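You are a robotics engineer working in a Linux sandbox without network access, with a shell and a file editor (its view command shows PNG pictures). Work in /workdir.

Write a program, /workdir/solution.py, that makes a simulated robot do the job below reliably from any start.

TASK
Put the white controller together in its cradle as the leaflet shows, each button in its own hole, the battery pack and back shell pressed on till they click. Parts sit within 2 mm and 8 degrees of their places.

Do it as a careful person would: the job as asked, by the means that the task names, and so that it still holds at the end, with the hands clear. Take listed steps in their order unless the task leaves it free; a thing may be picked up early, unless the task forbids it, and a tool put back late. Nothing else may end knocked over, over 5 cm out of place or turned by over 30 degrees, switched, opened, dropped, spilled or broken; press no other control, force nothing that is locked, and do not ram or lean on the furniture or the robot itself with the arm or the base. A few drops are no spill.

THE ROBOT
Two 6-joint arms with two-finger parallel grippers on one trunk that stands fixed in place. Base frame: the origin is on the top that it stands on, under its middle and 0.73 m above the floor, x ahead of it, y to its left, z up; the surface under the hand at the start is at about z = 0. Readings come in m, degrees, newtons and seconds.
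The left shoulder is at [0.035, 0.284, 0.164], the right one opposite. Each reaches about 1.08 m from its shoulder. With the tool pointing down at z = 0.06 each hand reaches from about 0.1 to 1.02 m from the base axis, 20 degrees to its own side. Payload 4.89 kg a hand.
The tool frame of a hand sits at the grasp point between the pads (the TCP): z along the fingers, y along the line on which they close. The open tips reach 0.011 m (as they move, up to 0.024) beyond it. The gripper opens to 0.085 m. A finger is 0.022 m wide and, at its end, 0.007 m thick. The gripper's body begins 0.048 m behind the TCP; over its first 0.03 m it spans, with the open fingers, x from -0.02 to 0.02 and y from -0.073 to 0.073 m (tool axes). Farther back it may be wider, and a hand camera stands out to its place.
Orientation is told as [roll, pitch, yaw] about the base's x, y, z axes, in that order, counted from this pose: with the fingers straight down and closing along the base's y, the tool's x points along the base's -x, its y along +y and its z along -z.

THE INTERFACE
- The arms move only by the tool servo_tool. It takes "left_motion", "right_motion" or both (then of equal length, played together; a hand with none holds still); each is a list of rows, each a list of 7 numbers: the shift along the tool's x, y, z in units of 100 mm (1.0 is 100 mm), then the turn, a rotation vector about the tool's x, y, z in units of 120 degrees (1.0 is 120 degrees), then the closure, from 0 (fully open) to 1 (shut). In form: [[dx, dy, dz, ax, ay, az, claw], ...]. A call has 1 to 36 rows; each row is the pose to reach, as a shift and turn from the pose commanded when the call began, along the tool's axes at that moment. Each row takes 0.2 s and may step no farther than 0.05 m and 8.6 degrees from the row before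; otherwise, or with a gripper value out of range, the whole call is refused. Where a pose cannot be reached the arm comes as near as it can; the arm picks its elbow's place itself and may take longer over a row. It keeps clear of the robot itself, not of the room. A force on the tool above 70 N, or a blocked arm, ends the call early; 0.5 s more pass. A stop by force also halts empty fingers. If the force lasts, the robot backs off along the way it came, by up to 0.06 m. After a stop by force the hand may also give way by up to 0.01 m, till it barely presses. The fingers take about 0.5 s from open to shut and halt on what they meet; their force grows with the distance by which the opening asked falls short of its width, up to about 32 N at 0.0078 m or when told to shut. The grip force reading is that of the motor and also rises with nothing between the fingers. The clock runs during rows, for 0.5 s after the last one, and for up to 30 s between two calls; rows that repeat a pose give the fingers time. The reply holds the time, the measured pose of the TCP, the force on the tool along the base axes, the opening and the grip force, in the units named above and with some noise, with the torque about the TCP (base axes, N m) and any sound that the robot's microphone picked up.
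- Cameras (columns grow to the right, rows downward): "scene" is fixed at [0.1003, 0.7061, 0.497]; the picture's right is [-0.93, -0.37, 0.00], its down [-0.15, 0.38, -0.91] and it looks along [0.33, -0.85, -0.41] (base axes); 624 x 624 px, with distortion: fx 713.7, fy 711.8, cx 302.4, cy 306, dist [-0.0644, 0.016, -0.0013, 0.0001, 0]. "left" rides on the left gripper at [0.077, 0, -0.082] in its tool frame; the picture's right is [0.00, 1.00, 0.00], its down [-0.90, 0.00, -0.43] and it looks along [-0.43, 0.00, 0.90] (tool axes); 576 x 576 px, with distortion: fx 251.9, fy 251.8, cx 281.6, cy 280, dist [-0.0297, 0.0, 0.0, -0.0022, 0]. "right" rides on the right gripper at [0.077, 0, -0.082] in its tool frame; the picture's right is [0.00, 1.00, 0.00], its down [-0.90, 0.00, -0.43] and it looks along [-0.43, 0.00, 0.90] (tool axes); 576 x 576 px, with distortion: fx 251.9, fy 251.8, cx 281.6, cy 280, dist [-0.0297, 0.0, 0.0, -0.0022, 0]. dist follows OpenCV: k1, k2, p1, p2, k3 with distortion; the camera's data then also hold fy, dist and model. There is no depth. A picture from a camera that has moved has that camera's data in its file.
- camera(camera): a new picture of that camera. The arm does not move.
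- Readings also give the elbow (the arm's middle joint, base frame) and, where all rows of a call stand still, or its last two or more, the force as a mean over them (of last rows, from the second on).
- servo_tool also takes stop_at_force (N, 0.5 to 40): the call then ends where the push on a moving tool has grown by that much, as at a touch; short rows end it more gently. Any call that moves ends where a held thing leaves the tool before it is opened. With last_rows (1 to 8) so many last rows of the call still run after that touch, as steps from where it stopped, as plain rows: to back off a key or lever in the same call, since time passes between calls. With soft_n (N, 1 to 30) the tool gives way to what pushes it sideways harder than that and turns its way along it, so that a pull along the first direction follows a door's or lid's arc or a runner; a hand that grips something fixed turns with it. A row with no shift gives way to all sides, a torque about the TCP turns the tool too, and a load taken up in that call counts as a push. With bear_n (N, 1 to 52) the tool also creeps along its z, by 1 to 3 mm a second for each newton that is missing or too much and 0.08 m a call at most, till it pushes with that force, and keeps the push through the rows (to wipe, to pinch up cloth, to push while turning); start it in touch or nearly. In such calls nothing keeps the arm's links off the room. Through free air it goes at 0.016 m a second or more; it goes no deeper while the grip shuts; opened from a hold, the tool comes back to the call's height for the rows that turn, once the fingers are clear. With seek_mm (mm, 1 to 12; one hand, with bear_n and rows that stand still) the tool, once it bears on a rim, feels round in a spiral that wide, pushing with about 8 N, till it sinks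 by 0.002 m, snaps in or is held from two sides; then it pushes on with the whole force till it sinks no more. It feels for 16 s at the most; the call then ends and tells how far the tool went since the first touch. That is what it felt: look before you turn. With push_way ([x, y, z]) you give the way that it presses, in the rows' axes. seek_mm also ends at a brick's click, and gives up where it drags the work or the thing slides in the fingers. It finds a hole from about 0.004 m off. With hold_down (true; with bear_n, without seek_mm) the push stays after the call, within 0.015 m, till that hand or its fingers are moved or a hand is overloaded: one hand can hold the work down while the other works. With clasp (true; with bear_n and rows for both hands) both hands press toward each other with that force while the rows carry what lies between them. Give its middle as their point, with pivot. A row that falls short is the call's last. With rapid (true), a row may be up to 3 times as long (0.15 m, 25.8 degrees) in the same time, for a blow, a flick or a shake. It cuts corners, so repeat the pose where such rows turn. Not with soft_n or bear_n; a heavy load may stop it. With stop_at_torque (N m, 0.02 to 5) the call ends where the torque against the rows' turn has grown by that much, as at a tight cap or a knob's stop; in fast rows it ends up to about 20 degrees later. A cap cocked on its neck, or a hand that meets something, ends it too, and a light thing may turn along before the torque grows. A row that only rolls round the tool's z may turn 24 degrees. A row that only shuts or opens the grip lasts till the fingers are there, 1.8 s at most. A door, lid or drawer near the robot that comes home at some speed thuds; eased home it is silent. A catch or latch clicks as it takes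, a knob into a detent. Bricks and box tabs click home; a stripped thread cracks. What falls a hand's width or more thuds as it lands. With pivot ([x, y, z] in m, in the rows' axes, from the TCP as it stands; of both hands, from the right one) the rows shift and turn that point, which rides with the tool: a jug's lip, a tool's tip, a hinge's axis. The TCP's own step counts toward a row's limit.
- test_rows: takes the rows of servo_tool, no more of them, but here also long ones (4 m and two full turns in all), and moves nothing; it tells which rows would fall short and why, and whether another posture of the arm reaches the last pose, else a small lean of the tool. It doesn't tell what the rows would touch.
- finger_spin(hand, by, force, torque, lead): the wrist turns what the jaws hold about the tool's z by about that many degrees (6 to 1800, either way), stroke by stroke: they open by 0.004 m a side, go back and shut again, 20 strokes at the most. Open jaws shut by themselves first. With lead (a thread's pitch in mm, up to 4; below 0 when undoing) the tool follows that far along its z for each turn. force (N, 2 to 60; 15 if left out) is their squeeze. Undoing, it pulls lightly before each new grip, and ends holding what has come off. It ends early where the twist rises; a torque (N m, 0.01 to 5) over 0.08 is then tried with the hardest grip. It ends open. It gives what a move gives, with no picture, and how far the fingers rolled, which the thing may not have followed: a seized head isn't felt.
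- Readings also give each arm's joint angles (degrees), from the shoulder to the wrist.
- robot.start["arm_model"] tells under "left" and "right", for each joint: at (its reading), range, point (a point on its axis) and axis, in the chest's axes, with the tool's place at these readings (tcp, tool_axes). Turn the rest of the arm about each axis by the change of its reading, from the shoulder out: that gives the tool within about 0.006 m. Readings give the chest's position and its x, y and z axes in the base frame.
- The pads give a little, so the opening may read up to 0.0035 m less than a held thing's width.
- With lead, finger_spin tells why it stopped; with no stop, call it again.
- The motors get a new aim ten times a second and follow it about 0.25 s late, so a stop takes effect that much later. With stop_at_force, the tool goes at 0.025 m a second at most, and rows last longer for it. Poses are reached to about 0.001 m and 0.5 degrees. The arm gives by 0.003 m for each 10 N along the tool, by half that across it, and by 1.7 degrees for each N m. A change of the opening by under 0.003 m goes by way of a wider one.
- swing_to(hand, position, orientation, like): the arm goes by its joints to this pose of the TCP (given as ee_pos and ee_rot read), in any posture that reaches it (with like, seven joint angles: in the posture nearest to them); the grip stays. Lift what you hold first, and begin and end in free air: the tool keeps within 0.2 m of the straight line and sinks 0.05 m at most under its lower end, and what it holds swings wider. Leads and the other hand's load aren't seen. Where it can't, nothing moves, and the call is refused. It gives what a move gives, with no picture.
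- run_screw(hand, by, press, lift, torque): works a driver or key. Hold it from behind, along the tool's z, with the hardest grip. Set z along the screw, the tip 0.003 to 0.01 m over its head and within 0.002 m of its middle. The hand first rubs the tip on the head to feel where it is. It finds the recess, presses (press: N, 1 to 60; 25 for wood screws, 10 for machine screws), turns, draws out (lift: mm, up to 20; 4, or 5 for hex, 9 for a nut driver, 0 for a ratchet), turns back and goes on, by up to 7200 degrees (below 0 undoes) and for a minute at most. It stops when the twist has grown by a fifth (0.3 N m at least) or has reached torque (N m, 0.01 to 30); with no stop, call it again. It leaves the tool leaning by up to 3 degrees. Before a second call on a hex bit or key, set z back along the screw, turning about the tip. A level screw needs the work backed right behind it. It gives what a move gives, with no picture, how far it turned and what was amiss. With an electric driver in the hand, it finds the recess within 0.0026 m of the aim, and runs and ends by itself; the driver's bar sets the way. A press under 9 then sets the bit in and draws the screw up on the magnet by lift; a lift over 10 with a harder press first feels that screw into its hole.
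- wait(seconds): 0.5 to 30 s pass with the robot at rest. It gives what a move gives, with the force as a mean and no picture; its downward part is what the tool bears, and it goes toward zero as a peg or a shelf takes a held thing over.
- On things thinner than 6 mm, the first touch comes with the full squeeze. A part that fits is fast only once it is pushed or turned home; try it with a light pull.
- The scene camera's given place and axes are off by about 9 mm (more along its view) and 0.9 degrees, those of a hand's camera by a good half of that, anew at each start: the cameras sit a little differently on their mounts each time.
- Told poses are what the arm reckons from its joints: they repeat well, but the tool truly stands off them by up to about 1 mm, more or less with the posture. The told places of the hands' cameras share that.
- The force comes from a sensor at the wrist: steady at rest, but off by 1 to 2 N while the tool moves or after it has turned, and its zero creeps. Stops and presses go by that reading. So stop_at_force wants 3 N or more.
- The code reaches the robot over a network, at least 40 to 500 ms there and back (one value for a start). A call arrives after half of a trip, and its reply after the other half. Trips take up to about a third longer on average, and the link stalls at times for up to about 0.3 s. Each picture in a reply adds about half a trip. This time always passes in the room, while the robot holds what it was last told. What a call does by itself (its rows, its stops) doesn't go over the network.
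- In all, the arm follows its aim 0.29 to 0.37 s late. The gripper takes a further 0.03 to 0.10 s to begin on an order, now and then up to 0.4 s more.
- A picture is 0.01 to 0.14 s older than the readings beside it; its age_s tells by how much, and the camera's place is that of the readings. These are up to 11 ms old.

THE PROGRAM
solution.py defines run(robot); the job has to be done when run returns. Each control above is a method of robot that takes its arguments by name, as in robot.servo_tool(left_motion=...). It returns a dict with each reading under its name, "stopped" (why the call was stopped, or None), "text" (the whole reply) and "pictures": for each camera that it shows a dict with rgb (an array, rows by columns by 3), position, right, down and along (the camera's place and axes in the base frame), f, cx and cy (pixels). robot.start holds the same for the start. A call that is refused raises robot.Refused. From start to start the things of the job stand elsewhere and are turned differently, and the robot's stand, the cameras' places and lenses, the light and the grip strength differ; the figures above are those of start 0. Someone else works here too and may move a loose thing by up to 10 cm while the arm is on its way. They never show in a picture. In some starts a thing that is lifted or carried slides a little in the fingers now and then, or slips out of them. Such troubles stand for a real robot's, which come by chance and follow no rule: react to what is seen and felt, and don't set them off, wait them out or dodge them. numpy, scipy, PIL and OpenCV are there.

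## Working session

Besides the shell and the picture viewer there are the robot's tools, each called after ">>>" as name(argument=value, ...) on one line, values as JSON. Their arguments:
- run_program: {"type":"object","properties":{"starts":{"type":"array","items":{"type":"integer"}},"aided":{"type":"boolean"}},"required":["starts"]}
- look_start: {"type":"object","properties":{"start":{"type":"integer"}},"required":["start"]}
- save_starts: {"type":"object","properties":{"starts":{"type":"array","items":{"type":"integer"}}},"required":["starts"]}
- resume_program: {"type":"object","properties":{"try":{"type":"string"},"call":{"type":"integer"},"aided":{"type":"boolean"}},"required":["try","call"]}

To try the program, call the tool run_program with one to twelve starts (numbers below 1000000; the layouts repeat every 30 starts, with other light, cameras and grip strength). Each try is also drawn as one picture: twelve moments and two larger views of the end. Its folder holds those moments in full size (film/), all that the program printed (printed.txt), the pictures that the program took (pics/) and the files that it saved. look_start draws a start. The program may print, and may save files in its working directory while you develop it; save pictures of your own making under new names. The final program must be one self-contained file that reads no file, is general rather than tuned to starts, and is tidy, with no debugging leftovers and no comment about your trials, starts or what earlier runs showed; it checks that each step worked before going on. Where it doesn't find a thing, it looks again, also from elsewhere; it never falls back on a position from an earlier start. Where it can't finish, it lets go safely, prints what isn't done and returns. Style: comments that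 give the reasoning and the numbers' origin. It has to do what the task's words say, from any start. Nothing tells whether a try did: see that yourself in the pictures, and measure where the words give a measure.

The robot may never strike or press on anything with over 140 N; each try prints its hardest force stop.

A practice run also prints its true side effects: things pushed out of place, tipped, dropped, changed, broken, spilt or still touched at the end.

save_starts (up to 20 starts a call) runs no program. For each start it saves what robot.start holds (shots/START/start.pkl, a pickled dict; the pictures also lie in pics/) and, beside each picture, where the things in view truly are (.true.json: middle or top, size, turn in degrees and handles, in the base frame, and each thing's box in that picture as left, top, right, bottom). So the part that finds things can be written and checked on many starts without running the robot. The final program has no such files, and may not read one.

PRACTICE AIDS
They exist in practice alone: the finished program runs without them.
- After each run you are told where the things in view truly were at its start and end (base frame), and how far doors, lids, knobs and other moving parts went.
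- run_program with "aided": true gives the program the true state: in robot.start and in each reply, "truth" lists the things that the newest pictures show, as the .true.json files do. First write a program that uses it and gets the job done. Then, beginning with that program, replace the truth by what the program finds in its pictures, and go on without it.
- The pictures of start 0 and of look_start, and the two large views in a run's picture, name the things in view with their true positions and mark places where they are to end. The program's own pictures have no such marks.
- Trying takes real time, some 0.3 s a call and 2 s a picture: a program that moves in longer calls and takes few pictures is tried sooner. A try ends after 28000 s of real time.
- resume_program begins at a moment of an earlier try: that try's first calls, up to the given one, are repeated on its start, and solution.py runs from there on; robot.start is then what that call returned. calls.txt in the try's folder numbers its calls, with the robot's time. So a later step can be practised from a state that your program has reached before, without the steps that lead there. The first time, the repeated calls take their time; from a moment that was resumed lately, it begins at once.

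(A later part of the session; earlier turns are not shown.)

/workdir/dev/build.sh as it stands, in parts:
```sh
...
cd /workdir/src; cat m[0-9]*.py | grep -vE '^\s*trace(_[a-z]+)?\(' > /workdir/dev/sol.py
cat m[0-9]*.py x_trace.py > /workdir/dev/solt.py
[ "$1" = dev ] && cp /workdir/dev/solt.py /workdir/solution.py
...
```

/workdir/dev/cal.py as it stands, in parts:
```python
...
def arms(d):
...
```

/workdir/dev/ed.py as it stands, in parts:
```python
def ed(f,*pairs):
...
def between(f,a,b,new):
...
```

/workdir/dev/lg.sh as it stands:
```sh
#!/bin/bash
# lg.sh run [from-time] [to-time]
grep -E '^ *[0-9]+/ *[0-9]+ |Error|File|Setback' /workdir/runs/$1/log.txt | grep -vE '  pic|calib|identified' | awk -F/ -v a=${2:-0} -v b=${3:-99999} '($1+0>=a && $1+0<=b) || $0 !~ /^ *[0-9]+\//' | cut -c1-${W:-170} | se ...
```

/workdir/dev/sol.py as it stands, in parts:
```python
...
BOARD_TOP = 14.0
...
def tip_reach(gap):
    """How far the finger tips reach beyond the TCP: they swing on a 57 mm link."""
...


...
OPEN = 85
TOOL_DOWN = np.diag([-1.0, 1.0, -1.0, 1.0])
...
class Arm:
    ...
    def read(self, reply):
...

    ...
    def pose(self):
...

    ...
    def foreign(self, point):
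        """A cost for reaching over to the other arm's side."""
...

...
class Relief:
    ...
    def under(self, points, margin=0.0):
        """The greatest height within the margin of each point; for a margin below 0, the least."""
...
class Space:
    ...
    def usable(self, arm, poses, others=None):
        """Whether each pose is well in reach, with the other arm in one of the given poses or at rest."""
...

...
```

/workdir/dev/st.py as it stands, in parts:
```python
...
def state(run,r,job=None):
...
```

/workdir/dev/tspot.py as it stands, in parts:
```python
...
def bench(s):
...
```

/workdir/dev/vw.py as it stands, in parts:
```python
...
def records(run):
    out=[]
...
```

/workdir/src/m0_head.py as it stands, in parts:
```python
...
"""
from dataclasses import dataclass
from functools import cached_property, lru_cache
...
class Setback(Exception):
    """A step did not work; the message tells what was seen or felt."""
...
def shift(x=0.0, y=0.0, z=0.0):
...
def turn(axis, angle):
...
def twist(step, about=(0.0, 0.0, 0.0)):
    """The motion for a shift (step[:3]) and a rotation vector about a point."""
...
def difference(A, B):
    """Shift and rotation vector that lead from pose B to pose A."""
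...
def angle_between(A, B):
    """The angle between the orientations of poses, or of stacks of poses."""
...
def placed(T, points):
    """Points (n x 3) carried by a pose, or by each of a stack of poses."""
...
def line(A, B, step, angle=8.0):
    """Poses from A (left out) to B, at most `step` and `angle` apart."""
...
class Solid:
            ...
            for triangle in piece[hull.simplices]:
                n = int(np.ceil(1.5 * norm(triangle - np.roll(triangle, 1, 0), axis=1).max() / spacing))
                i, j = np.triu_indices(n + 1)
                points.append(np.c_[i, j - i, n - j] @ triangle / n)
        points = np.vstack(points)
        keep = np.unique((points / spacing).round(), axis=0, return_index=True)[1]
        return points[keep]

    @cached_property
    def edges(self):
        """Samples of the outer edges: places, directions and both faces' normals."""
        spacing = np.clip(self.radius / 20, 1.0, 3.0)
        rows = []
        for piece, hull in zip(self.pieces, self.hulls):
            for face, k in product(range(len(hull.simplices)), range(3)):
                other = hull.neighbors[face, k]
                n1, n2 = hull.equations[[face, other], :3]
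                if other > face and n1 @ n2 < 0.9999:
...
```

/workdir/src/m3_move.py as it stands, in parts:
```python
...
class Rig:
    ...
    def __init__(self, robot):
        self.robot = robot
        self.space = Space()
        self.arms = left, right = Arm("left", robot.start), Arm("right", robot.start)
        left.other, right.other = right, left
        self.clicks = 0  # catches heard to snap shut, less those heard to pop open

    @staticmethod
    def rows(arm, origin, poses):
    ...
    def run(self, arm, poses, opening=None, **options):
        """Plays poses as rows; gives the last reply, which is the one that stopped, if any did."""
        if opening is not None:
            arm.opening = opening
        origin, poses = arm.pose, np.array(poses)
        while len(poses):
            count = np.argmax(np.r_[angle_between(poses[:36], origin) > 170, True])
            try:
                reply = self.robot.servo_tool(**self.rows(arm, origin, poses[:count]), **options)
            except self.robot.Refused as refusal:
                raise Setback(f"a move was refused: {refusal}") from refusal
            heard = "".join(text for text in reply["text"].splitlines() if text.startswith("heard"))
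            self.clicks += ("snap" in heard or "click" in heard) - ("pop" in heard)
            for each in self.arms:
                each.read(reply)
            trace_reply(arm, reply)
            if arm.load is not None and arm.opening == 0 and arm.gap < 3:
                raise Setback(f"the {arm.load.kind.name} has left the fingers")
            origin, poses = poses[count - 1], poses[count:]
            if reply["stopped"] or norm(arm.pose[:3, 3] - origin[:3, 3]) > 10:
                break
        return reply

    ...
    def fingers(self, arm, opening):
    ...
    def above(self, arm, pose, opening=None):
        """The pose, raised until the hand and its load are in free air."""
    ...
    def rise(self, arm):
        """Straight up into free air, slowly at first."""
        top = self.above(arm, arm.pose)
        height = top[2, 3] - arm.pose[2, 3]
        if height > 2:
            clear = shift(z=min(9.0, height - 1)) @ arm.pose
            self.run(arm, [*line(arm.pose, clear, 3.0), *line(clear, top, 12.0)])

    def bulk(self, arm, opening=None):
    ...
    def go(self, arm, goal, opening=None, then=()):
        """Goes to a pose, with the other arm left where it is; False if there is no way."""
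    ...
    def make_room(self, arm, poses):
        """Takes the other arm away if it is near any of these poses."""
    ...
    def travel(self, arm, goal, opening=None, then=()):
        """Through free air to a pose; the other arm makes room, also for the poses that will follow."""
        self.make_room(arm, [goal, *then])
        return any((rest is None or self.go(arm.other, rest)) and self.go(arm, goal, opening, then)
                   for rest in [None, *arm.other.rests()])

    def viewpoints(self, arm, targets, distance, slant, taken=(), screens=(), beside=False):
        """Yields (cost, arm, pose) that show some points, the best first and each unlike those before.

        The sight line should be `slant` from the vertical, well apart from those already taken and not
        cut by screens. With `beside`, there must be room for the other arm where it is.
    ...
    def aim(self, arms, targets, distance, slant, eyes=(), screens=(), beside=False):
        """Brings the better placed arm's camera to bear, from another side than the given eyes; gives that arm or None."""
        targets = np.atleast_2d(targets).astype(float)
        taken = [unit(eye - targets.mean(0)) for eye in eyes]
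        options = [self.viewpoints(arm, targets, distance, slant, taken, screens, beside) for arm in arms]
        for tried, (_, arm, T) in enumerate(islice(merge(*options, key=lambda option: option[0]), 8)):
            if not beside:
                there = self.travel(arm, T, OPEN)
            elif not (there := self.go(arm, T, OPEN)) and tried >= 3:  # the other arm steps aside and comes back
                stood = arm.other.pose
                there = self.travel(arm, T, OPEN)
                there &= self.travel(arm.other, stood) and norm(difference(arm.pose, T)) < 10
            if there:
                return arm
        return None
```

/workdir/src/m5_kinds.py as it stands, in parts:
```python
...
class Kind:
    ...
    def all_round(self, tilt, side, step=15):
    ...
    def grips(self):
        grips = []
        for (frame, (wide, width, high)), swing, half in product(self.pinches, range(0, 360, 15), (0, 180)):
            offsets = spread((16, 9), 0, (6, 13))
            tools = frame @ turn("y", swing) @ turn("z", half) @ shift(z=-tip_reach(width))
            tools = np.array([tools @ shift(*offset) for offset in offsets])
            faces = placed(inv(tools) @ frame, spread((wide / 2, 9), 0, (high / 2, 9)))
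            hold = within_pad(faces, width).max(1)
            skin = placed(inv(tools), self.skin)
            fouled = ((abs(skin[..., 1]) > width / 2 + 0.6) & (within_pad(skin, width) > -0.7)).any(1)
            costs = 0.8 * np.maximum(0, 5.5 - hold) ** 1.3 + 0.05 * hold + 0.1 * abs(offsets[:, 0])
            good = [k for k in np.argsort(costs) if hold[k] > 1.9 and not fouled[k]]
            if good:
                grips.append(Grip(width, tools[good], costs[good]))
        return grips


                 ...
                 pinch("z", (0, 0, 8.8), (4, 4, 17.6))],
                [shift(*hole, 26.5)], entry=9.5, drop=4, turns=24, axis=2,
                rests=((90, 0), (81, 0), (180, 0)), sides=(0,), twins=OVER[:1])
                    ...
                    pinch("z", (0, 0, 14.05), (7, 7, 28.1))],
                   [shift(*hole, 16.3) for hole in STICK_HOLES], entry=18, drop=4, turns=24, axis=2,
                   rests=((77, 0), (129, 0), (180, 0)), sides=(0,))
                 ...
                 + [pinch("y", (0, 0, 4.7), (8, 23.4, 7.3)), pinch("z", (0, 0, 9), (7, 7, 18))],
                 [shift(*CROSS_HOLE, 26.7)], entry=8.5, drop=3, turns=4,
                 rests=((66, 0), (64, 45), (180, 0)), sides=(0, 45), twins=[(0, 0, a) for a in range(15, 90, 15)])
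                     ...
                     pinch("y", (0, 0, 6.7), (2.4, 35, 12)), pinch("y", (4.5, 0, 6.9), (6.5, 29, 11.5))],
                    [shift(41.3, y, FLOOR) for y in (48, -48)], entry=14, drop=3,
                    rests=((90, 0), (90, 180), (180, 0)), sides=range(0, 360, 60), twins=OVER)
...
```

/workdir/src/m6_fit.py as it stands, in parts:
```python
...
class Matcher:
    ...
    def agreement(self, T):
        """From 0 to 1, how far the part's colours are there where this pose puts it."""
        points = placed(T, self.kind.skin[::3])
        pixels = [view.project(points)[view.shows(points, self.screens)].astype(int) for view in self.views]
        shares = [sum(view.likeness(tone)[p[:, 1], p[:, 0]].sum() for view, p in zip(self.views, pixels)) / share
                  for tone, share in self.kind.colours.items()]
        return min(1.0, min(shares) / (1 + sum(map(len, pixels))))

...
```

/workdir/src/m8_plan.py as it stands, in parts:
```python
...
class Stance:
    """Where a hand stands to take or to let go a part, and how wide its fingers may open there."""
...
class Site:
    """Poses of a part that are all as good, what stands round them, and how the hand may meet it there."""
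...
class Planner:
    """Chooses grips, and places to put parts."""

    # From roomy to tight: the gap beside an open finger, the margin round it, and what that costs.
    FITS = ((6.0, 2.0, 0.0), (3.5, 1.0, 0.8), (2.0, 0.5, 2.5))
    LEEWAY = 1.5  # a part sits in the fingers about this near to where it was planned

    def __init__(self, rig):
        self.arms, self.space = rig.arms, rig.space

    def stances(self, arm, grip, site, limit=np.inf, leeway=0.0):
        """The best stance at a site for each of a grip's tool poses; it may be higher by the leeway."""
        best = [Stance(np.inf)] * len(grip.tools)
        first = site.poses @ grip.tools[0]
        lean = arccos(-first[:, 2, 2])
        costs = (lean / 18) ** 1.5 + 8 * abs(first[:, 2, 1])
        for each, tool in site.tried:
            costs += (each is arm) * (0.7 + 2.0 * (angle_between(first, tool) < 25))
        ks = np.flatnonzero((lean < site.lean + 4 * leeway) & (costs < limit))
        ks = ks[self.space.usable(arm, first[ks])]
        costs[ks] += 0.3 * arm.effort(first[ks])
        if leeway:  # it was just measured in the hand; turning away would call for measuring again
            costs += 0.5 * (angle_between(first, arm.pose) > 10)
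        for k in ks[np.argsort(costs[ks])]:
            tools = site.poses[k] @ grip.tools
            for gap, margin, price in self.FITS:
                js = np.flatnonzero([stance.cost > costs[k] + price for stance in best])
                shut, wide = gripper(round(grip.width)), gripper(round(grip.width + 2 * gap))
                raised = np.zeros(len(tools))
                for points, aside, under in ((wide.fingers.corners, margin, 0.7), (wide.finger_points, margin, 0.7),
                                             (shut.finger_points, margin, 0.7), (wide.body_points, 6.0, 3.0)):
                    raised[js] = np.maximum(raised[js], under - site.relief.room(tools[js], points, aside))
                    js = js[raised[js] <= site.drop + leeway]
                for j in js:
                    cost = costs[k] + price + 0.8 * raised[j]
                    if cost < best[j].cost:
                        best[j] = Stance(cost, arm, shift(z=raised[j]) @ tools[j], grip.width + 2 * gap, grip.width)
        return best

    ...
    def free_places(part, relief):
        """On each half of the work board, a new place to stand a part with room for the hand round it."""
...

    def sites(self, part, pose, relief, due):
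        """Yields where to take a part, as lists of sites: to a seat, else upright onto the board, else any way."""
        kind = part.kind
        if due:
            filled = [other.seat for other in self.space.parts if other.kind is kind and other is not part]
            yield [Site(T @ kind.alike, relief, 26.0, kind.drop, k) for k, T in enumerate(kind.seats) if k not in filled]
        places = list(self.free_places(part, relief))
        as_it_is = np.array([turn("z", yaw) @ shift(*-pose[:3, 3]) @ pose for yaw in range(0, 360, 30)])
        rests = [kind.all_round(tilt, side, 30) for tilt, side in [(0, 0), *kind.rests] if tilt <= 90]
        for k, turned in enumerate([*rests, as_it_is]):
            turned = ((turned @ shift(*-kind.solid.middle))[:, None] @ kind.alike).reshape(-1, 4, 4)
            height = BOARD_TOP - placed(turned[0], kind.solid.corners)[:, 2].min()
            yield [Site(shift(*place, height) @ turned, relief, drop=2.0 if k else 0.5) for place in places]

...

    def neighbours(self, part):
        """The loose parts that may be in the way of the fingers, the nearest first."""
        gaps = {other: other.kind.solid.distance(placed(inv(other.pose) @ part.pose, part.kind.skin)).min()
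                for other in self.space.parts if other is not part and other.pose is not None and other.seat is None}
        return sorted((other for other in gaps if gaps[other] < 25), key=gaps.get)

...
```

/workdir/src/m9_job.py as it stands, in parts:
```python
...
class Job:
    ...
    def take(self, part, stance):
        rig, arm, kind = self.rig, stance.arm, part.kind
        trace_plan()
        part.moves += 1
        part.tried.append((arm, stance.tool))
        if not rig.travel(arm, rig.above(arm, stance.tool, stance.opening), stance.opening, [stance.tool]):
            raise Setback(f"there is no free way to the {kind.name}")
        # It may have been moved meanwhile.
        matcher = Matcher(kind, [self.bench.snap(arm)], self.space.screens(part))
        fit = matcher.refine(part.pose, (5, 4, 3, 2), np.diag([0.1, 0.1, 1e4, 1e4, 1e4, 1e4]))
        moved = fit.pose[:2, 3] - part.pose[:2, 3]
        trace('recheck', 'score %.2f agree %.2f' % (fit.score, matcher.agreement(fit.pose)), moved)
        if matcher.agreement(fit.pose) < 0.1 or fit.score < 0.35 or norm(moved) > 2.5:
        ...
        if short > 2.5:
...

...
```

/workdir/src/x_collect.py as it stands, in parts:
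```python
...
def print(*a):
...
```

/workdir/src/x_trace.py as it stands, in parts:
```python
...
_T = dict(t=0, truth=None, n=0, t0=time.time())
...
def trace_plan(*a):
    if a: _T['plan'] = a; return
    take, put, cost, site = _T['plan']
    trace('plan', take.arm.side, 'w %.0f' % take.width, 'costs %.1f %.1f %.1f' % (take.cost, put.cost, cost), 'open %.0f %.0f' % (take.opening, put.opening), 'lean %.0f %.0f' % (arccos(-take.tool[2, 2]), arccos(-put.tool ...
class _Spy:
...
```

View /tmp/s.png

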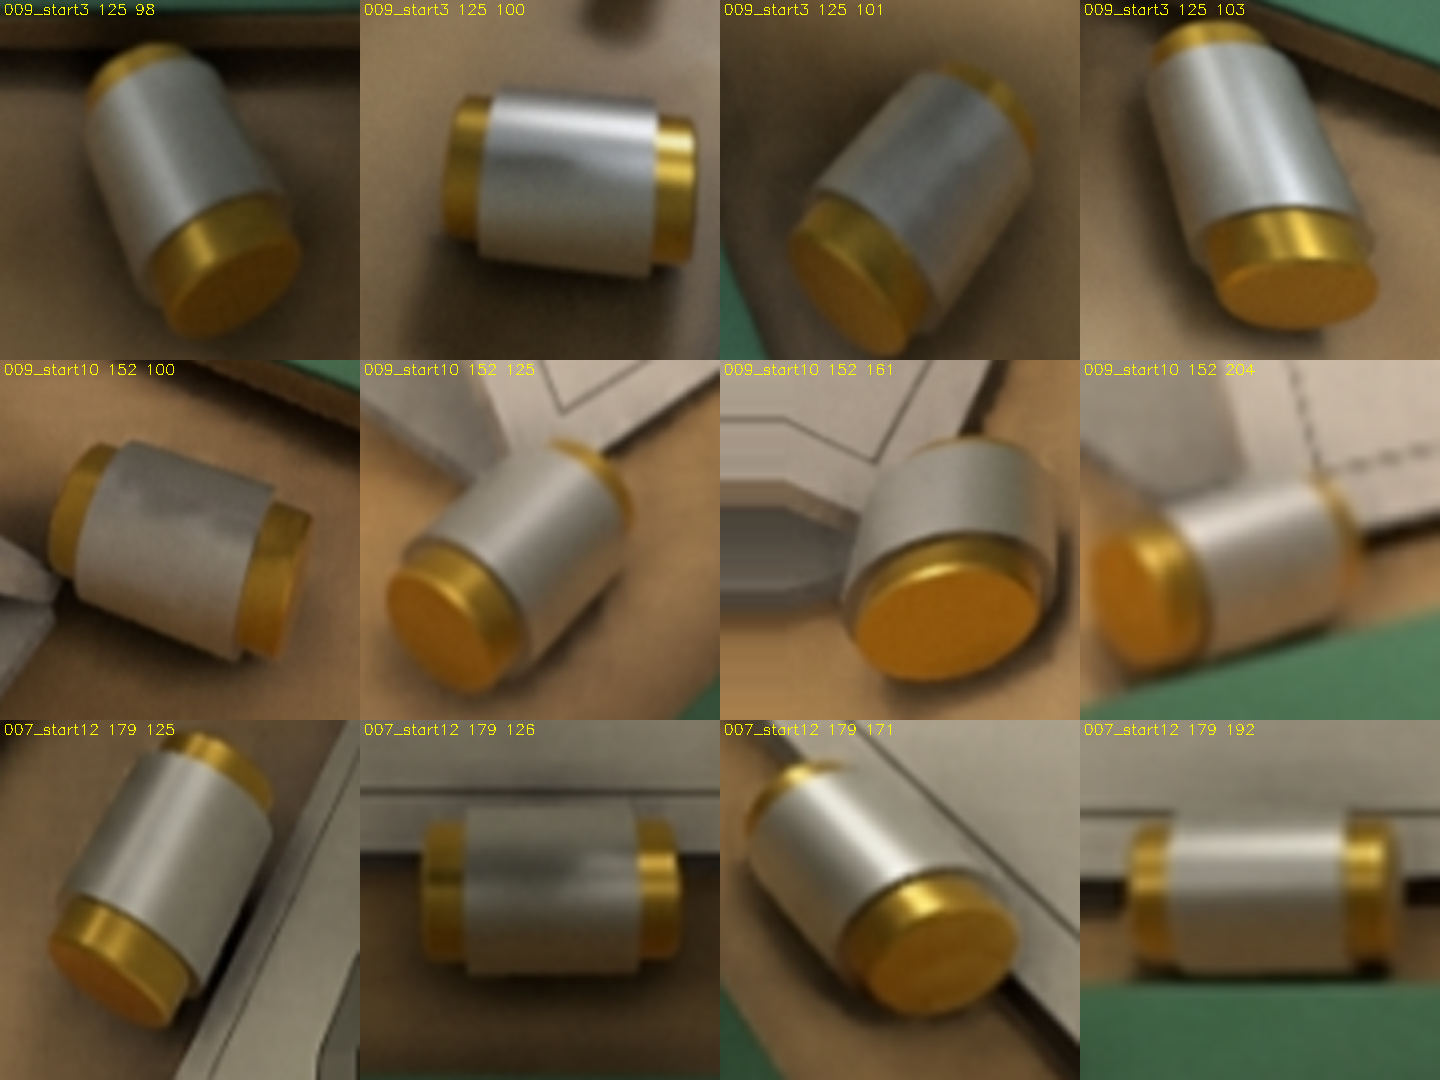

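```bash
cd /workdir && grep -HE "HEARD" runs/014_*/log.txt | sed 's/runs.014_start//; s/.log.txt//' | cut -c1-130 | awk -F: '{k=$1 substr($0,index($0,"HEARD"),30)} c[k]++<3' | head -50; grep -B1 -A7 -m1 "left the" runs/014_start9/log.txt | cut -c1-200
```

```text
0: 812/1287   HEARD heard: snap
0: 870/1394   HEARD stopped in row 11 (right hand): the held thing left the tool; the commanded pose is now the measured one
0: 954/1504   HEARD heard: snap
0: 974/1538   HEARD stops so far: 1, the hardest at 70 N
0: 975/1541   HEARD stops so far: 1, the hardest at 70 N
0: 976/1543   HEARD stops so far: 1, the hardest at 70 N
1:1256/1791   HEARD heard: snap
1:1314/1874   HEARD stopped in row 7 (right hand): the held thing left the tool; the commanded pose is now the measured one
1:1372/1950   HEARD heard: snap
1:2072/2851   HEARD stops so far: 1, the hardest at 70 N
1:2073/2853   HEARD stops so far: 1, the hardest at 70 N
1:2076/2856   HEARD stops so far: 1, the hardest at 70 N
15: 204/ 405   HEARD heard: snap
15: 268/ 520   HEARD heard: snap
19: 186/ 376   HEARD heard: snap
19: 280/ 556   HEARD heard: snap
19: 303/ 606   HEARD stops so far: 1, the hardest at 70 N
19: 304/ 609   HEARD stops so far: 1, the hardest at 70 N
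19: 305/ 611   HEARD stops so far: 1, the hardest at 70 N
7:1015/1536   HEARD heard: snap
7:1103/1657   HEARD heard: snap
7:1532/2167   HEARD stops so far: 1, the hardest at 74 N
7:1537/2171   HEARD stops so far: 1, the hardest at 74 N
7:1543/2177   HEARD stops so far: 1, the hardest at 74 N
7:1716/2360   HEARD stops so far: 2, the hardest at 75 N
7:1720/2363   HEARD stops so far: 2, the hardest at 75 N
7:1726/2368   HEARD stops so far: 2, the hardest at 75 N
7:1769/2410   HEARD stops so far: 3, the hardest at 80 N
7:1773/2413   HEARD stops so far: 3, the hardest at 80 N
7:1779/2419   HEARD stops so far: 3, the hardest at 80 N
7:1964/2615   HEARD stops so far: 4, the hardest at 80 N
7:1968/2618   HEARD stops so far: 4, the hardest at 80 N
7:1974/2623   HEARD stops so far: 4, the hardest at 80 N
7:2017/2663   HEARD stops so far: 5, the hardest at 80 N
7:2021/2667   HEARD stops so far: 5, the hardest at 80 N
7:2027/2674   HEARD stops so far: 5, the hardest at 80 N
7:2211/2868   HEARD stops so far: 6, the hardest at 80 N
7:2215/2871   HEARD stops so far: 6, the hardest at 80 N
7:2221/2876   HEARD stops so far: 6, the hardest at 80 N
7:2264/2923   HEARD stops so far: 7, the hardest at 80 N
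7:2268/2926   HEARD stops so far: 7, the hardest at 80 N
7:2274/2932   HEARD stops so far: 7, the hardest at 80 N
7:2460/3156   HEARD stops so far: 8, the hardest at 80 N
7:2465/3160   HEARD stops so far: 8, the hardest at 80 N
7:2471/3167   HEARD stops so far: 8, the hardest at 80 N
7:2514/3214   HEARD stops so far: 9, the hardest at 80 N
7:2518/3218   HEARD stops so far: 9, the hardest at 80 N
7:2525/3224   HEARD stops so far: 9, the hardest at 80 N
8: 118/ 267   HEARD stopped in row 7 (right hand): the held thing left the tool; the commanded pose is now the measured one
9: 377/ 664   HEARD stopped in row 1 (left hand): the held thing left the tool; the commanded pose is now the measured one
 374/ 659 shut 27.10 27.00 [ 0.  -0.7 -0.1]
 376/ 663 !!! SETBACK the rumble motor has left the fingers
 376/ 663 === review
 377/ 664   stopped right stopped in row 1 (left hand): the held thing left the tool; the commanded pose is now the  [-7.8  1.3 -4.3]
 377/ 664   HEARD stopped in row 1 (left hand): the held thing left the tool; the commanded pose is now the measured one
 377/ 664 !!! SETBACK the right arm ended 202 mm short: stopped in row 1 (left hand): the held thing left the tool; the commanded pose is now the measured one
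 377/ 664 === review
 380/ 668   pic 60 right
 380/ 669 gauged right 0.98 [-0.73  0.26  0.08]
```

```bash
cd /workdir && for s in 15 19; do W=140 dev/lg.sh 014_start$s | grep -B3 -A3 "heard: snap" | grep -v gauged | head -16; done
```

```text
 197/ 394 check score 1.22 doubt 0.08 agree 1.00 battery pack [-0.1 -0.4 53.7] tilt 0 yaw 90 TRUE err [-0.3 -0.2 0.4] tilt 0 yaw -90.0
 197/ 394 JUDGE battery pack 0 [1.2 0.4]
 202/ 400 lower [ 0.27 0.34 0.88 0.2 0.2 -0. ] [ 0.3 -0.4 1.2]
 204/ 405 HEARD heard: snap
 204/ 405 press [ 0 0 10] 8 [-1.4 -1.8 8.2] -0.32 1
 206/ 410 press [ 0 0 10] 14 [-2.1 -3. 13.8] -0.42 1
 211/ 417 lower [-0.53 0.24 0.58 -0.5 -0.3 -0. ] [-0.1 -0.1 0.6]
--
 262/ 510 held back shell [0.85 0.85] doubt 0.08 moved [-0.25 0.02 -0.09 -0.06 -0.1 -0.24] gap 39.9
 262/ 510 held back shell [-13.3 -0.7 78.4] tilt 0 yaw -89 TRUE err [-0.5 0.6 0.1] tilt 0 yaw -89.0
 266/ 515 lower [ 0.23 -0.24 0.29 -0.22 -0.26 -0.14] [-0.1 0.3 -0.6]
 268/ 520 HEARD heard: snap
 268/ 520 lower [-0.4 0. 0.19 0.1 -0. 0. ] [-0.5 -0.7 2.1]
 180/ 366 held battery pack [1.2 1.2] doubt 0.09 moved [ 0.86 0.61 0.12 -0.09 0.23 -0.07] gap 46.0
 180/ 366 held battery pack [-0.5 -0.1 68.6] tilt 0 yaw -90 TRUE err [-0.3 0.2 1.2] tilt 0 yaw 90.0
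 184/ 371 lower [-0.15 -0.06 0.5 0.28 0.44 -0.05] [0. 0.2 0. ]
 186/ 376 HEARD heard: snap
 186/ 376 lower [-0.2 0.2 -0. -0.1 -0.1 0. ] [-0.1 0.1 0.3]
--
 272/ 544 held back shell [0.94 0.94] doubt 0.08 moved [-0.05 0.09 0.38 -0.72 -0.21 0.04] gap 39.9
 272/ 544 held back shell [-13.9 -0.1 76.8] tilt 1 yaw -90 TRUE err [0.2 0.3 0.4] tilt 0 yaw -90.0
 277/ 549 lower [-0.27 -0.77 0.29 0.09 0.08 0.12] [0.1 0.1 0.1]
 280/ 556 HEARD heard: snap
 280/ 556 lower [-0.3 -0.5 0.39 -0.2 -0.4 -0.1 ] [-0.4 -0.9 2.2]
```

```bash
cd /workdir && W=150 dev/lg.sh 014_start9 340 560 | grep -vE "gauged|JUDGE|check score|HEARD" | head -48; grep -E "SETBACK|held .*doubt" runs/014_start9/log.txt | head -8 | cut -c1-150
```

```text
 343/ 616 held shoulder key [0.92 0.92] doubt 0.16 moved [-0.04 0.79 -1.27 0.05 0.17 0.1 ] gap 8.9
 343/ 616 held shoulder key [ 46. -48.1 65.1] tilt 0 yaw -90 TRUE err [-0.8 -0.2 -0.1] tilt 0 yaw -90.0
 346/ 620 lower [-0.68 -0.41 0.69 0.07 -0.06 0.03] [-0.1 0.4 -0.1]
 351/ 626 lower [ 0.4 -0.4 -0.01 0. 0. 0. ] [ 0. -0.1 -0.5]
 355/ 635 === advance rumble motor
 363/ 645 measured 2 score 0.61 rival 0.35 agree 1.00 rumble motor [ 54. 255.1 23.2] tilt 0 yaw -93 TRUE err [ 0.1 -0.1 -0.1] tilt 0 yaw -94.0
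 363/ 647 plan left w 27 costs 0.7 4.3 1.6 open 39 39 lean 0 0 seat 0
 373/ 657 lower [ 0.44 -0.13 0.28 0.11 0.2 0.32] [0.4 0.3 0.2]
 374/ 659 shut 27.10 27.00 [ 0. -0.7 -0.1]
 376/ 663 !!! SETBACK the rumble motor has left the fingers
 376/ 663 === review
 377/ 664 stopped right stopped in row 1 (left hand): the held thing left the tool; the commanded pose is now the [-7.8 1.3 -4.3]
 377/ 664 !!! SETBACK the right arm ended 202 mm short: stopped in row 1 (left hand): the held thing left the tool; the commanded pose is now the meas
 377/ 664 === review
 383/ 674 === advance rumble motor
 389/ 683 measured 2 score 0.89 rival 0.23 agree 0.69 rumble motor [129.2 288. 23.1] tilt 0 yaw 0 TRUE err [ 0.3 -0.1 -0.2] tilt 0 yaw -180.0
 389/ 684 plan left w 27 costs 0.3 4.3 1.6 open 39 39 lean 0 0 seat 0
 397/ 693 lower [ 0.25 -0.23 0.37 -0. -0.3 -0.03] [ 0.2 -0.2 0. ]
 398/ 695 shut 26.90 27.00 [ 0.6 0.1 -0.2]
 405/ 708 held rumble motor [0.91 0.88] doubt 0.11 moved [ 0.23 -0.45 0.35 -0.09 -1.38 -0.13] gap 26.9
 405/ 708 held rumble motor [-46.7 55.9 64. ] tilt 1 yaw -90 TRUE err [-0.5 -0.2 -0.2] tilt 0 yaw 90.0
 409/ 712 lower [-0.05 -0.64 -0.56 -0.08 0.01 0.14] [ 0. -0.4 0.3]
 414/ 718 lower [0. 0.3 0.62 0. 0. 0. ] [-0.3 0.6 -0.1]
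 418/ 727 === advance rumble motor
 428/ 740 measured 2 score 0.79 rival 0.31 agree 1.00 rumble motor [ 56.4 254.3 23.3] tilt 0 yaw -91 TRUE err [0.5 0.2 0.1] tilt 8 yaw -91.0
 428/ 741 plan left w 27 costs 1.3 4.2 1.6 open 39 39 lean 0 0 seat 1
 437/ 750 lower [ 0.34 0.02 0.04 0.1 -0. 0.08] [ 0. 0.6 -0.2]
 438/ 751 shut 26.90 27.00 [-0.5 -0.1 -0.2]
 450/ 772 held rumble motor [1. 0.99] doubt 0.10 moved [ 0.61 -0.98 0.04 -0.02 -23.01 0.02] gap 26.9
 450/ 772 held rumble motor [-47.8 -55.2 63.5] tilt 23 yaw -90 TRUE err [-0.5 -0.4 0.2] tilt 8 yaw -90.0
 450/ 772 no put 1 inf
 489/ 832 held rumble motor [0.97 0.97] doubt 0.27 moved [-1.49 0.69 3.93 0.03 -6.63 -0.12] gap 26.9
 489/ 832 held rumble motor [ -27.4 -163.8 61.6] tilt 7 yaw -90 TRUE err [-0.1 0. -0.7] tilt 26 yaw -90.0
 495/ 838 lower [-0.46 -0.29 0.03 -0.04 0.06 -0.07] [-0.9 0. -0.8]
 498/ 841 === advance rumble motor
 514/ 860 measured 2 score 0.66 rival 0.22 agree 0.70 rumble motor [ -30.3 -162.5 23.4] tilt 0 yaw -90 TRUE err [ 0. -0.7 0.1] tilt 20 yaw -90.0
 514/ 861 plan right w 27 costs 0.3 3.9 1.6 open 39 39 lean 0 0 seat 1
 522/ 869 lower [-0.09 -0.1 -0.18 0.2 -0.2 -0.33] [0. 0.5 0. ]
 523/ 870 shut 27.10 27.00 [-0.2 0.1 0.8]
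 526/ 874 stopped right stopped in row 1 (right hand): the held thing left the tool; the commanded pose is now the [0.1 0.6 0.1]
 526/ 874 !!! SETBACK the rumble motor has left the fingers
 526/ 874 === review
 531/ 882 === advance rumble motor
 545/ 899 measured 2 score 0.64 rival 0.28 agree 0.15 rumble motor [ -55. -162.4 27.6] tilt 90 yaw -33 TRUE err [ 0.4 0.4 -0.7] tilt 90 yaw -67.0
 545/ 899 !!! SETBACK the rumble motor is not where it was seen
 545/ 899 === review
 551/ 908 === advance rumble motor
 File "solution.py", line 2100, in run
 137/ 295 held thumb stick [0.93 0.93] doubt 0.18 moved [-0.21 -0.32  0.01 -0.08  0.13 -0.  ] gap 10.8
 180/ 364 held thumb stick [0.93 0.93] doubt 0.12 moved [-0.02  0.2  -0.31  0.15 -0.55 -0.  ] gap 10.8
 245/ 467 held cross pad [0.9  0.88 0.76 0.75 0.73 0.68 0.67] doubt 0.14 moved [ 0.02  0.52  0.23 -0.07 -0.32  9.33] gap 12.0
 297/ 548 held shoulder key [0.94 0.94] doubt 0.17 moved [-0.45 -0.59 -0.04  0.49  0.25  0.51] gap 8.9
 343/ 616 held shoulder key [0.92 0.92] doubt 0.16 moved [-0.04  0.79 -1.27  0.05  0.17  0.1 ] gap 8.9
 376/ 663 !!! SETBACK the rumble motor has left the fingers
 377/ 664 !!! SETBACK the right arm ended 202 mm short: stopped in row 1 (left hand): the held thing left the tool; the commanded pose is now the meas
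 405/ 708 held rumble motor [0.91 0.88] doubt 0.11 moved [ 0.23 -0.45  0.35 -0.09 -1.38 -0.13] gap 26.9
```

```bash
cd /workdir && W=150 dev/lg.sh 014_start0 835 905 | grep -vE "gauged|JUDGE|check score|HEARD"; echo; W=150 dev/lg.sh 014_start1 1285 1372 | grep -vE "gauged|JUDGE|check score|HEARD"; echo;  W=150 dev/lg.sh 014_start8 60 215 | grep -vE "gauged|JUDGE|check score|HEARD" | head -32
```

```text
 836/1340 stopped right force r6 [-0.4 -0.4 1.1]
 836/1340 lower [ 0.09 -0.34 0.52 -0.5 0.2 0. ] [-0.4 -0.4 1.1]
 838/1345 press [ 0 -12 10] 8 [-2.4 -1.3 8.9] 0.42 0
 839/1351 press [ 0 -12 10] 14 [-2.5 -2.1 11.7] 0.32 0
 842/1358 === review
 848/1367 === advance back shell
 856/1375 measured 2 score 1.04 rival 0.00 agree 1.00 back shell [ 58.5 -298.3 26.2] tilt 0 yaw -173 TRUE err [1. 0. 0.1] tilt 0 yaw -173.0
 856/1378 plan right w 40 costs 0.2 0.5 0.3 open 52 52 lean 0 0 seat 0
 863/1384 lower [-0.21 -0.13 0.18 -0.1 0.06 -0.04] [0. 0.4 0.7]
 865/1389 shut 40.00 40.00 [ 0.1 -0.3 0. ]
 870/1394 stopped right stopped in row 11 (right hand): the held thing left the tool; the commanded pose is now th [ 0.6 -0.1 -0.8]
 870/1394 !!! SETBACK the back shell has left the fingers
 870/1394 === review
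 876/1402 === advance shoulder key
 882/1411 measured 2 score 0.87 rival 0.71 agree 0.63 shoulder key [ 45. -48.2 38.8] tilt 0 yaw -90 TRUE err [-0.8 -0.9 -0.3] tilt 0 yaw -89.0
 882/1411 === review
 888/1420 === advance shoulder key
 896/1430 measured 2 score 0.85 rival 0.70 agree 1.00 shoulder key [ 45. -48. 38.8] tilt 0 yaw -90 TRUE err [-0.9 -0.7 -0.3] tilt 0 yaw -89.0
 896/1430 === advance shoulder key
 902/1439 measured 2 score 0.86 rival 0.74 agree 0.86 shoulder key [43.9 48.5 39.3] tilt 1 yaw -90 TRUE err [-0.1 -0.2 0.3] tilt 0 yaw -90.0
 902/1439 === review

1285/1834 press [ 0 -12 10] 14 [-3.1 -3. 13.7] -0.75 0
1288/1841 === review
1295/1851 === advance back shell
1302/1859 measured 2 score 0.99 rival 0.00 agree 1.00 back shell [ 51.9 -203.2 26.2] tilt 0 yaw -90 TRUE err [0.4 0.6 1. ] tilt 0 yaw -90.0
1302/1862 plan right w 40 costs 0.2 0.3 0.3 open 52 52 lean 0 0 seat 0
1310/1868 lower [-0.39 0. -0.09 -0.1 -0.13 0.12] [ 0.2 -0.6 0.2]
1312/1871 shut 39.90 40.00 [ 0.1 -0.7 -0.2]
1314/1874 stopped right stopped in row 7 (right hand): the held thing left the tool; the commanded pose is now the [ 0.1 -0.3 0.1]
1314/1874 !!! SETBACK the back shell has left the fingers
1314/1874 === review
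1322/1884 === advance back shell
1334/1901 measured 2 score 0.92 rival 0.00 agree 1.00 back shell [ 50.5 -203.2 25.9] tilt 0 yaw -90 TRUE err [1. 0.6 0.7] tilt 0 yaw -90.0
1334/1901 plan right w 56 costs 1.7 0.9 0.3 open 68 68 lean 0 0 seat 0
1342/1909 lower [ 0.49 -0.19 0.1 0.23 0.06 -0.03] [-0.6 -0.3 0.1]
1344/1912 shut 56.10 56.00 [-0.2 0.3 -0.2]
1354/1926 held back shell [0.94 0.94] doubt 0.06 moved [-0.31 -0.5 0.09 -0.05 -0.38 -0.08] gap 56.1
1354/1926 held back shell [-13.5 -1. 77.7] tilt 0 yaw -90 TRUE err [ 0.7 -1. 0.5] tilt 0 yaw -90.0
1358/1929 lower [-0.64 -0.11 -0.31 -0.09 -0.04 -0.52] [-0.3 0.5 -0.2]
1362/1935 lower [-0.1 -0. 0.89 0.1 -0.1 -0. ] [-0.1 -0.1 1.1]
1371/1946 lower [-0.41 0.17 0.55 -0.2 0.1 0. ] [-0.5 0. 2.5]
1372/1950 press [-5. 0. 23.7] 8 [-1.2 -1.2 8.2] -0.35 1

 69/ 216 === advance teal button
 107/ 252 measured 2 score 0.80 rival 0.39 agree 0.44 teal button [-161.3 -39.1 9.2] tilt 0 yaw -40 TRUE err [-0. 0. 0.6] tilt 0 yaw 151.0
 107/ 253 plan right w 12 costs 0.3 0.8 0.6 open 24 24 lean 0 0 seat 0
 114/ 261 lower [-0. -0.57 -0.28 0.09 -0.04 0.2 ] [ 0.2 -0.7 0.4]
 115/ 264 shut 12.40 12.40 [ 0.1 -1. 0.9]
 118/ 267 stopped right stopped in row 7 (right hand): the held thing left the tool; the commanded pose is now the [ 0.2 -0.8 -0.7]
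 118/ 267 !!! SETBACK the teal button has left the fingers
 118/ 267 === review
 124/ 280 === advance teal button
 137/ 299 measured 2 score 0.71 rival 0.52 agree 0.64 teal button [-167.3 -59.4 6.7] tilt 90 yaw 162 TRUE err [-0.1 -0.2 1.1] tilt 90 yaw 162.0
 137/ 304 plan right w 18 costs 1.0 0.4 0.3 open 30 30 lean 0 0 seat None
 148/ 316 lower [-0.24 -0.02 0.39 -0. 0. 0.04] [0. 0.4 0.4]
 149/ 318 shut 18.00 17.60 [-0.7 0.5 0.8]
 151/ 320 no put 0 inf
 151/ 320 no put None inf
 163/ 341 held teal button [0.69 0.68] doubt 0.23 moved [ 0.15 0.11 -0.17 0.03 0.76 -0.07] gap 18.0
 163/ 341 held teal button [ -10.3 -171.7 62. ] tilt 90 yaw 150 TRUE err [0.1 0.6 0.5] tilt 89 yaw 150.0
 167/ 348 lower [ 0.25 -0.61 0.51 0.08 -0.21 0.07] [0.7 0.1 0.9]
 170/ 351 === advance teal button
 183/ 369 measured 2 score 0.86 rival 0.45 agree 1.00 teal button [ -11. -171.5 20.7] tilt 90 yaw 150 TRUE err [0.3 0.8 1.2] tilt 90 yaw 150.0
 183/ 373 plan right w 12 costs 1.7 0.7 0.6 open 24 24 lean 0 0 seat None
 193/ 383 lower [ 0.39 0.34 -0.06 0.22 -0.01 0.01] [0. 0.5 1.3]
 194/ 386 shut 12.40 12.40 [0.1 0.7 1.2]
 196/ 389 no put 0 inf
 196/ 389 no put None inf
 205/ 405 held teal button [1.02 0.16] doubt 0.50 moved [ 0.47 0.12 -6.34 -0. 1.19 0.03] gap 12.0
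 205/ 405 held teal button [ -0.1 252.4 68.5] tilt 91 yaw 180 TRUE err [-0.1 0.7 0.9] tilt 90 yaw 180.0
 205/ 405 no put None inf
 205/ 406 no put None inf
 205/ 406 no put None inf
 205/ 406 !!! SETBACK there is no way to put the teal button down
 205/ 406 no put 0 inf
```

```bash
cd /workdir/dev && cat > e1.py <<'E'
from ed import *
ed('m3_move.py',
'''        self.clicks = 0  # catches heard to snap shut, less those heard to pop open
''','''        self.clicks = 0  # catches heard to snap shut, less those heard to pop open
        self.time = 0.0
''',
'''            for each in self.arms:
                each.read(reply)
''','''            self.time = reply["time_s"] - self.robot.start["time_s"]
            for each in self.arms:
                each.read(reply)
''',
'''        """Straight up into free air, slowly at first."""
        top = self.above(arm, arm.pose)
        height = top[2, 3] - arm.pose[2, 3]
        if height > 2:
            clear = shift(z=min(9.0, height - 1)) @ arm.pose
            self.run(arm, [*line(arm.pose, clear, 3.0), *line(clear, top, 12.0)])
''','''        """Straight up into free air, slowly at first. An arm that was pressing ends short, and goes on."""
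        for _ in range(4):
            top = self.above(arm, arm.pose)
            height = top[2, 3] - arm.pose[2, 3]
            if height < 2.5:
                return
            clear = shift(z=min(9.0, height - 1)) @ arm.pose
            self.run(arm, [*line(arm.pose, clear, 3.0), *line(clear, top, 12.0), top])
        raise Setback(f"the {arm.side} hand does not come up")
''',
'''        self.make_room(arm, [goal, *then])
        return any((rest is None or self.go(arm.other, rest)) and self.go(arm, goal, opening, then)
                   for rest in [None, *arm.other.rests()])
''','''        self.make_room(arm, [goal, *then])
        return self.go(arm, goal, opening, then) or any(
            self.send_away(arm.other, rest) and self.go(arm, goal, opening, then) for rest in arm.other.rests())

    def send_away(self, arm, rest):
        """Takes an arm to a rest. Where the arms are crossed, the other has to leave first."""
        return self.go(arm, rest) or any(self.go(arm.other, own) and self.go(arm, rest) for own in arm.other.rests())
''',
'''        for tried, (_, arm, T) in enumerate(islice(merge(*options, key=lambda option: option[0]), 8)):
            if not beside:
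                there = self.travel(arm, T, OPEN)
            elif not (there := self.go(arm, T, OPEN)) and tried >= 3:  # the other arm steps aside and comes back
                stood = arm.other.pose
                there = self.travel(arm, T, OPEN)
                there &= self.travel(arm.other, stood) and norm(difference(arm.pose, T)) < 10
            if there:
                return arm
        return None
''','''        best = islice(merge(*options, key=lambda option: option[0]), 8)
        return next((arm for _, arm, T in best if (self.go if beside else self.travel)(arm, T, OPEN)), None)
''')
ed('m5_kinds.py',
'''    @cached_property
    def grips(self):''','''    def unspun(self, T, like):
        """A round part's pose, spun about its axis to be like another: pictures don't show that spin."""
        spin = np.zeros(6)
        if self.axis is not None:
            spin[3 + self.axis] = difference(like, T)[3:] @ T[:3, self.axis]
        return T @ twist(spin, self.solid.middle)

    @cached_property
    def grips(self):''',
'''if hold[k] > 1.9 and not fouled[k]]''','''if hold[k] > 2.9 and not fouled[k]]  # the tips are rounded''',
'entry=9.5, drop=4,','entry=9.5, drop=5.5,','entry=18, drop=4,','entry=18, drop=7,','entry=8.5, drop=3,','entry=8.5, drop=4,',
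'entry=14, drop=3,','entry=14, drop=5,')
ed('m6_fit.py',
'''        return min(1.0, min(shares) / (1 + sum(map(len, pixels))))''',
'''        return np.minimum(1.0, np.divide(shares, 1 + sum(map(len, pixels)))).prod() ** (1 / len(shares))''')
ed('m8_plan.py',
'''    LEEWAY = 1.5  # a part sits in the fingers about this near to where it was planned
''','''    # A part sits in the fingers up to 1.5 mm from where it was planned. Then the hand may stand
    # higher by as much, and the fingers may open less and graze a neighbour.
    LEEWAY, GRAZING = 1.5, (1.2, -1.0, 5.0)
    AWKWARD = 11.0  # rather than take a part at this cost, it is first moved to a free place
''',
'''        for each, tool in site.tried:
            costs += (each is arm) * (0.7 + 2.0 * (angle_between(first, tool) < 25))
''','''        for each, tool in site.tried[-3:]:
            costs += (each is arm) * (0.5 + 1.5 * (angle_between(first, tool) < 25))
        if site.drop:  # a hand's camera on the other arm's side keeps that arm from looking on
            costs += np.maximum(0, first[:, 1, 0] * arm.mirror[1, 1])
''',
'''            for gap, margin, price in self.FITS:''','''            for gap, margin, price in (*self.FITS, self.GRAZING) if leeway else self.FITS:''')
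between('m8_plan.py','    def sites(self','    def neighbours','''    def turnable(self, poses):
        """Of a lying part's poses, those in which a hand can lean to the side of its top, to stand it up next."""
        good = poses[:, 2, 2] > 0.9
        for arm, half in product(self.arms, (0, 180)) if not good.all() else ():
            hand = turn("y", 50) @ turn("z", half) @ TOOL_DOWN @ shift(z=-tip_reach(0))
            good |= self.space.usable(arm, np.array(
                [shift(*T[:3, 3]) @ turn("z", np.degrees(np.arctan2(T[1, 2], T[0, 2]))) @ hand for T in poses]))
        return poses[good] if good.any() else poses

    def sites(self, part, pose, relief, due):
        """Yields where to take a part, as lists of sites: to a seat, else upright onto the board, else any way."""
        kind = part.kind
        if due:
            filled = [other.seat for other in self.space.parts if other.kind is kind and other is not part]
            yield [Site(T @ kind.alike, relief, 26.0, kind.drop, k) for k, T in enumerate(kind.seats) if k not in filled]
        places = list(self.free_places(part, relief))
        rests = [(kind.all_round(tilt, side, 30), 2.0 if tilt else 1.0) for tilt, side in [(0, 0), *kind.rests] if tilt <= 90]
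        # A part that has slid deep into the fingers can only be let fall for the last mm, as it is.
        as_it_is = np.array([turn("z", yaw) @ shift(*-pose[:3, 3]) @ pose for yaw in range(0, 360, 30)])
        for turned, drop in [*rests, (as_it_is, 20.0)]:
            turned = ((turned @ shift(*-kind.solid.middle))[:, None] @ kind.alike).reshape(-1, 4, 4)
            height = BOARD_TOP - placed(turned[0], kind.solid.corners)[:, 2].min()
            yield [Site(self.turnable(shift(*place, height) @ turned), relief, drop=drop) for place in places]

    def plan(self, part, due):
        """How to take a part so that it can be put where it is best wanted; None if there is no room for the fingers."""
        relief = self.space.relief(part)
        points = placed(part.pose, part.kind.skin)
        over = relief.under(points, -1.0)
        if ((over > points[:, 2].max() + 3) & (over > self.space.fixed.under(points, 1.0))).sum() > 3:
            return None  # another part lies over it
        here, awkward = Site(part.pose @ part.kind.alike, relief, tried=part.tried), []
        for sites in self.sites(part, part.pose, relief, due):
            take = self.best_take(part, here, sites)
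            if take.cost < self.AWKWARD:
                return take
            awkward.append(take)
        return next((take for take in awkward if take.arm), None)

    def best_take(self, part, here, sites):
        """The stance for the cheapest of all ways to take a part and put it at one of the sites."""
        least, choice = np.inf, Stance(np.inf)
        for arm, grip in product(sorted(self.arms, key=lambda arm: arm.foreign(part.middle)),
                                 sorted(part.kind.grips, key=lambda grip: grip.tools[0, 2, 2])):
            limit = least - arm.foreign(part.middle) - grip.costs[0]
            takes = self.stances(arm, grip, here, limit)
            limit -= min(take.cost for take in takes) if np.isfinite(limit) else 0
            for site in sites if any(take.arm for take in takes) else ():
                for take, put, cost in zip(takes, self.stances(arm, grip, site, limit), grip.costs):
                    if (total := take.cost + put.cost + cost + arm.foreign(part.middle)) < least:
                        least, choice = total, replace(take, cost=take.cost + cost)
                        trace_plan(choice, put, cost, site)
        return choice

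''')
ed('m0_head.py','from dataclasses import dataclass','from dataclasses import dataclass, replace')
ed('x_trace.py','''    if a: _T['plan'] = a; return
    take, put, cost, site = _T['plan']
''','''    if len(a) > 1: a[0].why = a; return
    take, put, cost, site = a[0].why
''')
ed('m9_job.py','trace_plan()','trace_plan(stance)')
E
python e1.py && ./build.sh && cat > t22.py <<'E'
from st import *
from itertools import combinations, permutations
run='014_start7'; R=records(run); job=state(run,R[22]); rig=job.rig; sp=job.space; P=job.bench.parts[:4]
for p in job.bench.parts: p.pose=None
C={}
for k in range(4):
  for n in range(4):
    for S in combinations([j for j in range(4) if j!=k],n):
        for j in range(4): P[j].pose=P[j].kind.seats[0] if j in S else None
        kind=P[k].kind; site=Site(kind.seats[0]@kind.alike,sp.relief(),26.,kind.drop,0); best=(99,)
        for g in kind.grips:
            if g.tools[0,2,2]>-0.9: continue
            for a in rig.arms[:1]:
                for s,c,T in zip(job.planner.stances(a,g,site),g.costs,g.tools):
                    if s.cost+c<best[0]: best=(s.cost+c,c,s.opening,s.tool[2,3]-(kind.seats[0]@T)[2,3])
        C[k,S]=best
for o in sorted(permutations(range(4)),key=lambda o:sum(C[k,tuple(sorted(o[:i]))][0]**2 for i,k in enumerate(o)))[:5]+[(0,1,2,3)]:
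    print([P[k].kind.name[:4] for k in o],*[np.array(C[k,tuple(sorted(o[:i]))]).round(1) for i,k in enumerate(o)])
print([np.array(C[k,tuple(j for j in range(4) if j!=k)]).round(1) for k in range(4)])
E
python t22.py
```

```text
['teal', 'pink', 'purp', 'oran'] [ 1.8  0.6 24.4  0.3] [ 4.2  2.3 24.4  0. ] [ 1.7  0.7 24.4  0. ] [ 4.   2.5 24.4  0.1]
['purp', 'oran', 'pink', 'teal'] [ 1.1  0.3 24.4  0. ] [ 2.1  1.  24.4  0. ] [ 1.7  0.7 24.4  0. ] [ 6.1  1.1 24.4  3.9]
['teal', 'oran', 'purp', 'pink'] [ 1.8  0.6 24.4  0.3] [ 2.1  1.  24.4  0. ] [ 2.6  1.  19.4  0. ] [ 5.6  1.1 24.4  3.9]
['oran', 'purp', 'pink', 'teal'] [ 1.5  0.6 24.4  0.3] [ 2.3  0.7 19.4  0. ] [ 1.7  0.7 24.4  0. ] [ 6.1  1.1 24.4  3.9]
['purp', 'pink', 'oran', 'teal'] [ 1.1  0.3 24.4  0. ] [ 1.3  0.3 24.4  0. ] [ 2.9  1.  19.4  0. ] [ 6.1  1.1 24.4  3.9]
['teal', 'pink', 'oran', 'purp'] [ 1.8  0.6 24.4  0.3] [ 4.2  2.3 24.4  0. ] [ 2.4  0.6 19.4  0. ] [ 6.   1.1 24.4  3.9]
[array([ 6.1,  1.1, 24.4,  3.9]), array([ 5.6,  1.1, 24.4,  3.9]), array([ 4. ,  2.5, 24.4,  0.1]), array([ 6. ,  1.1, 24.4,  3.9])]
```

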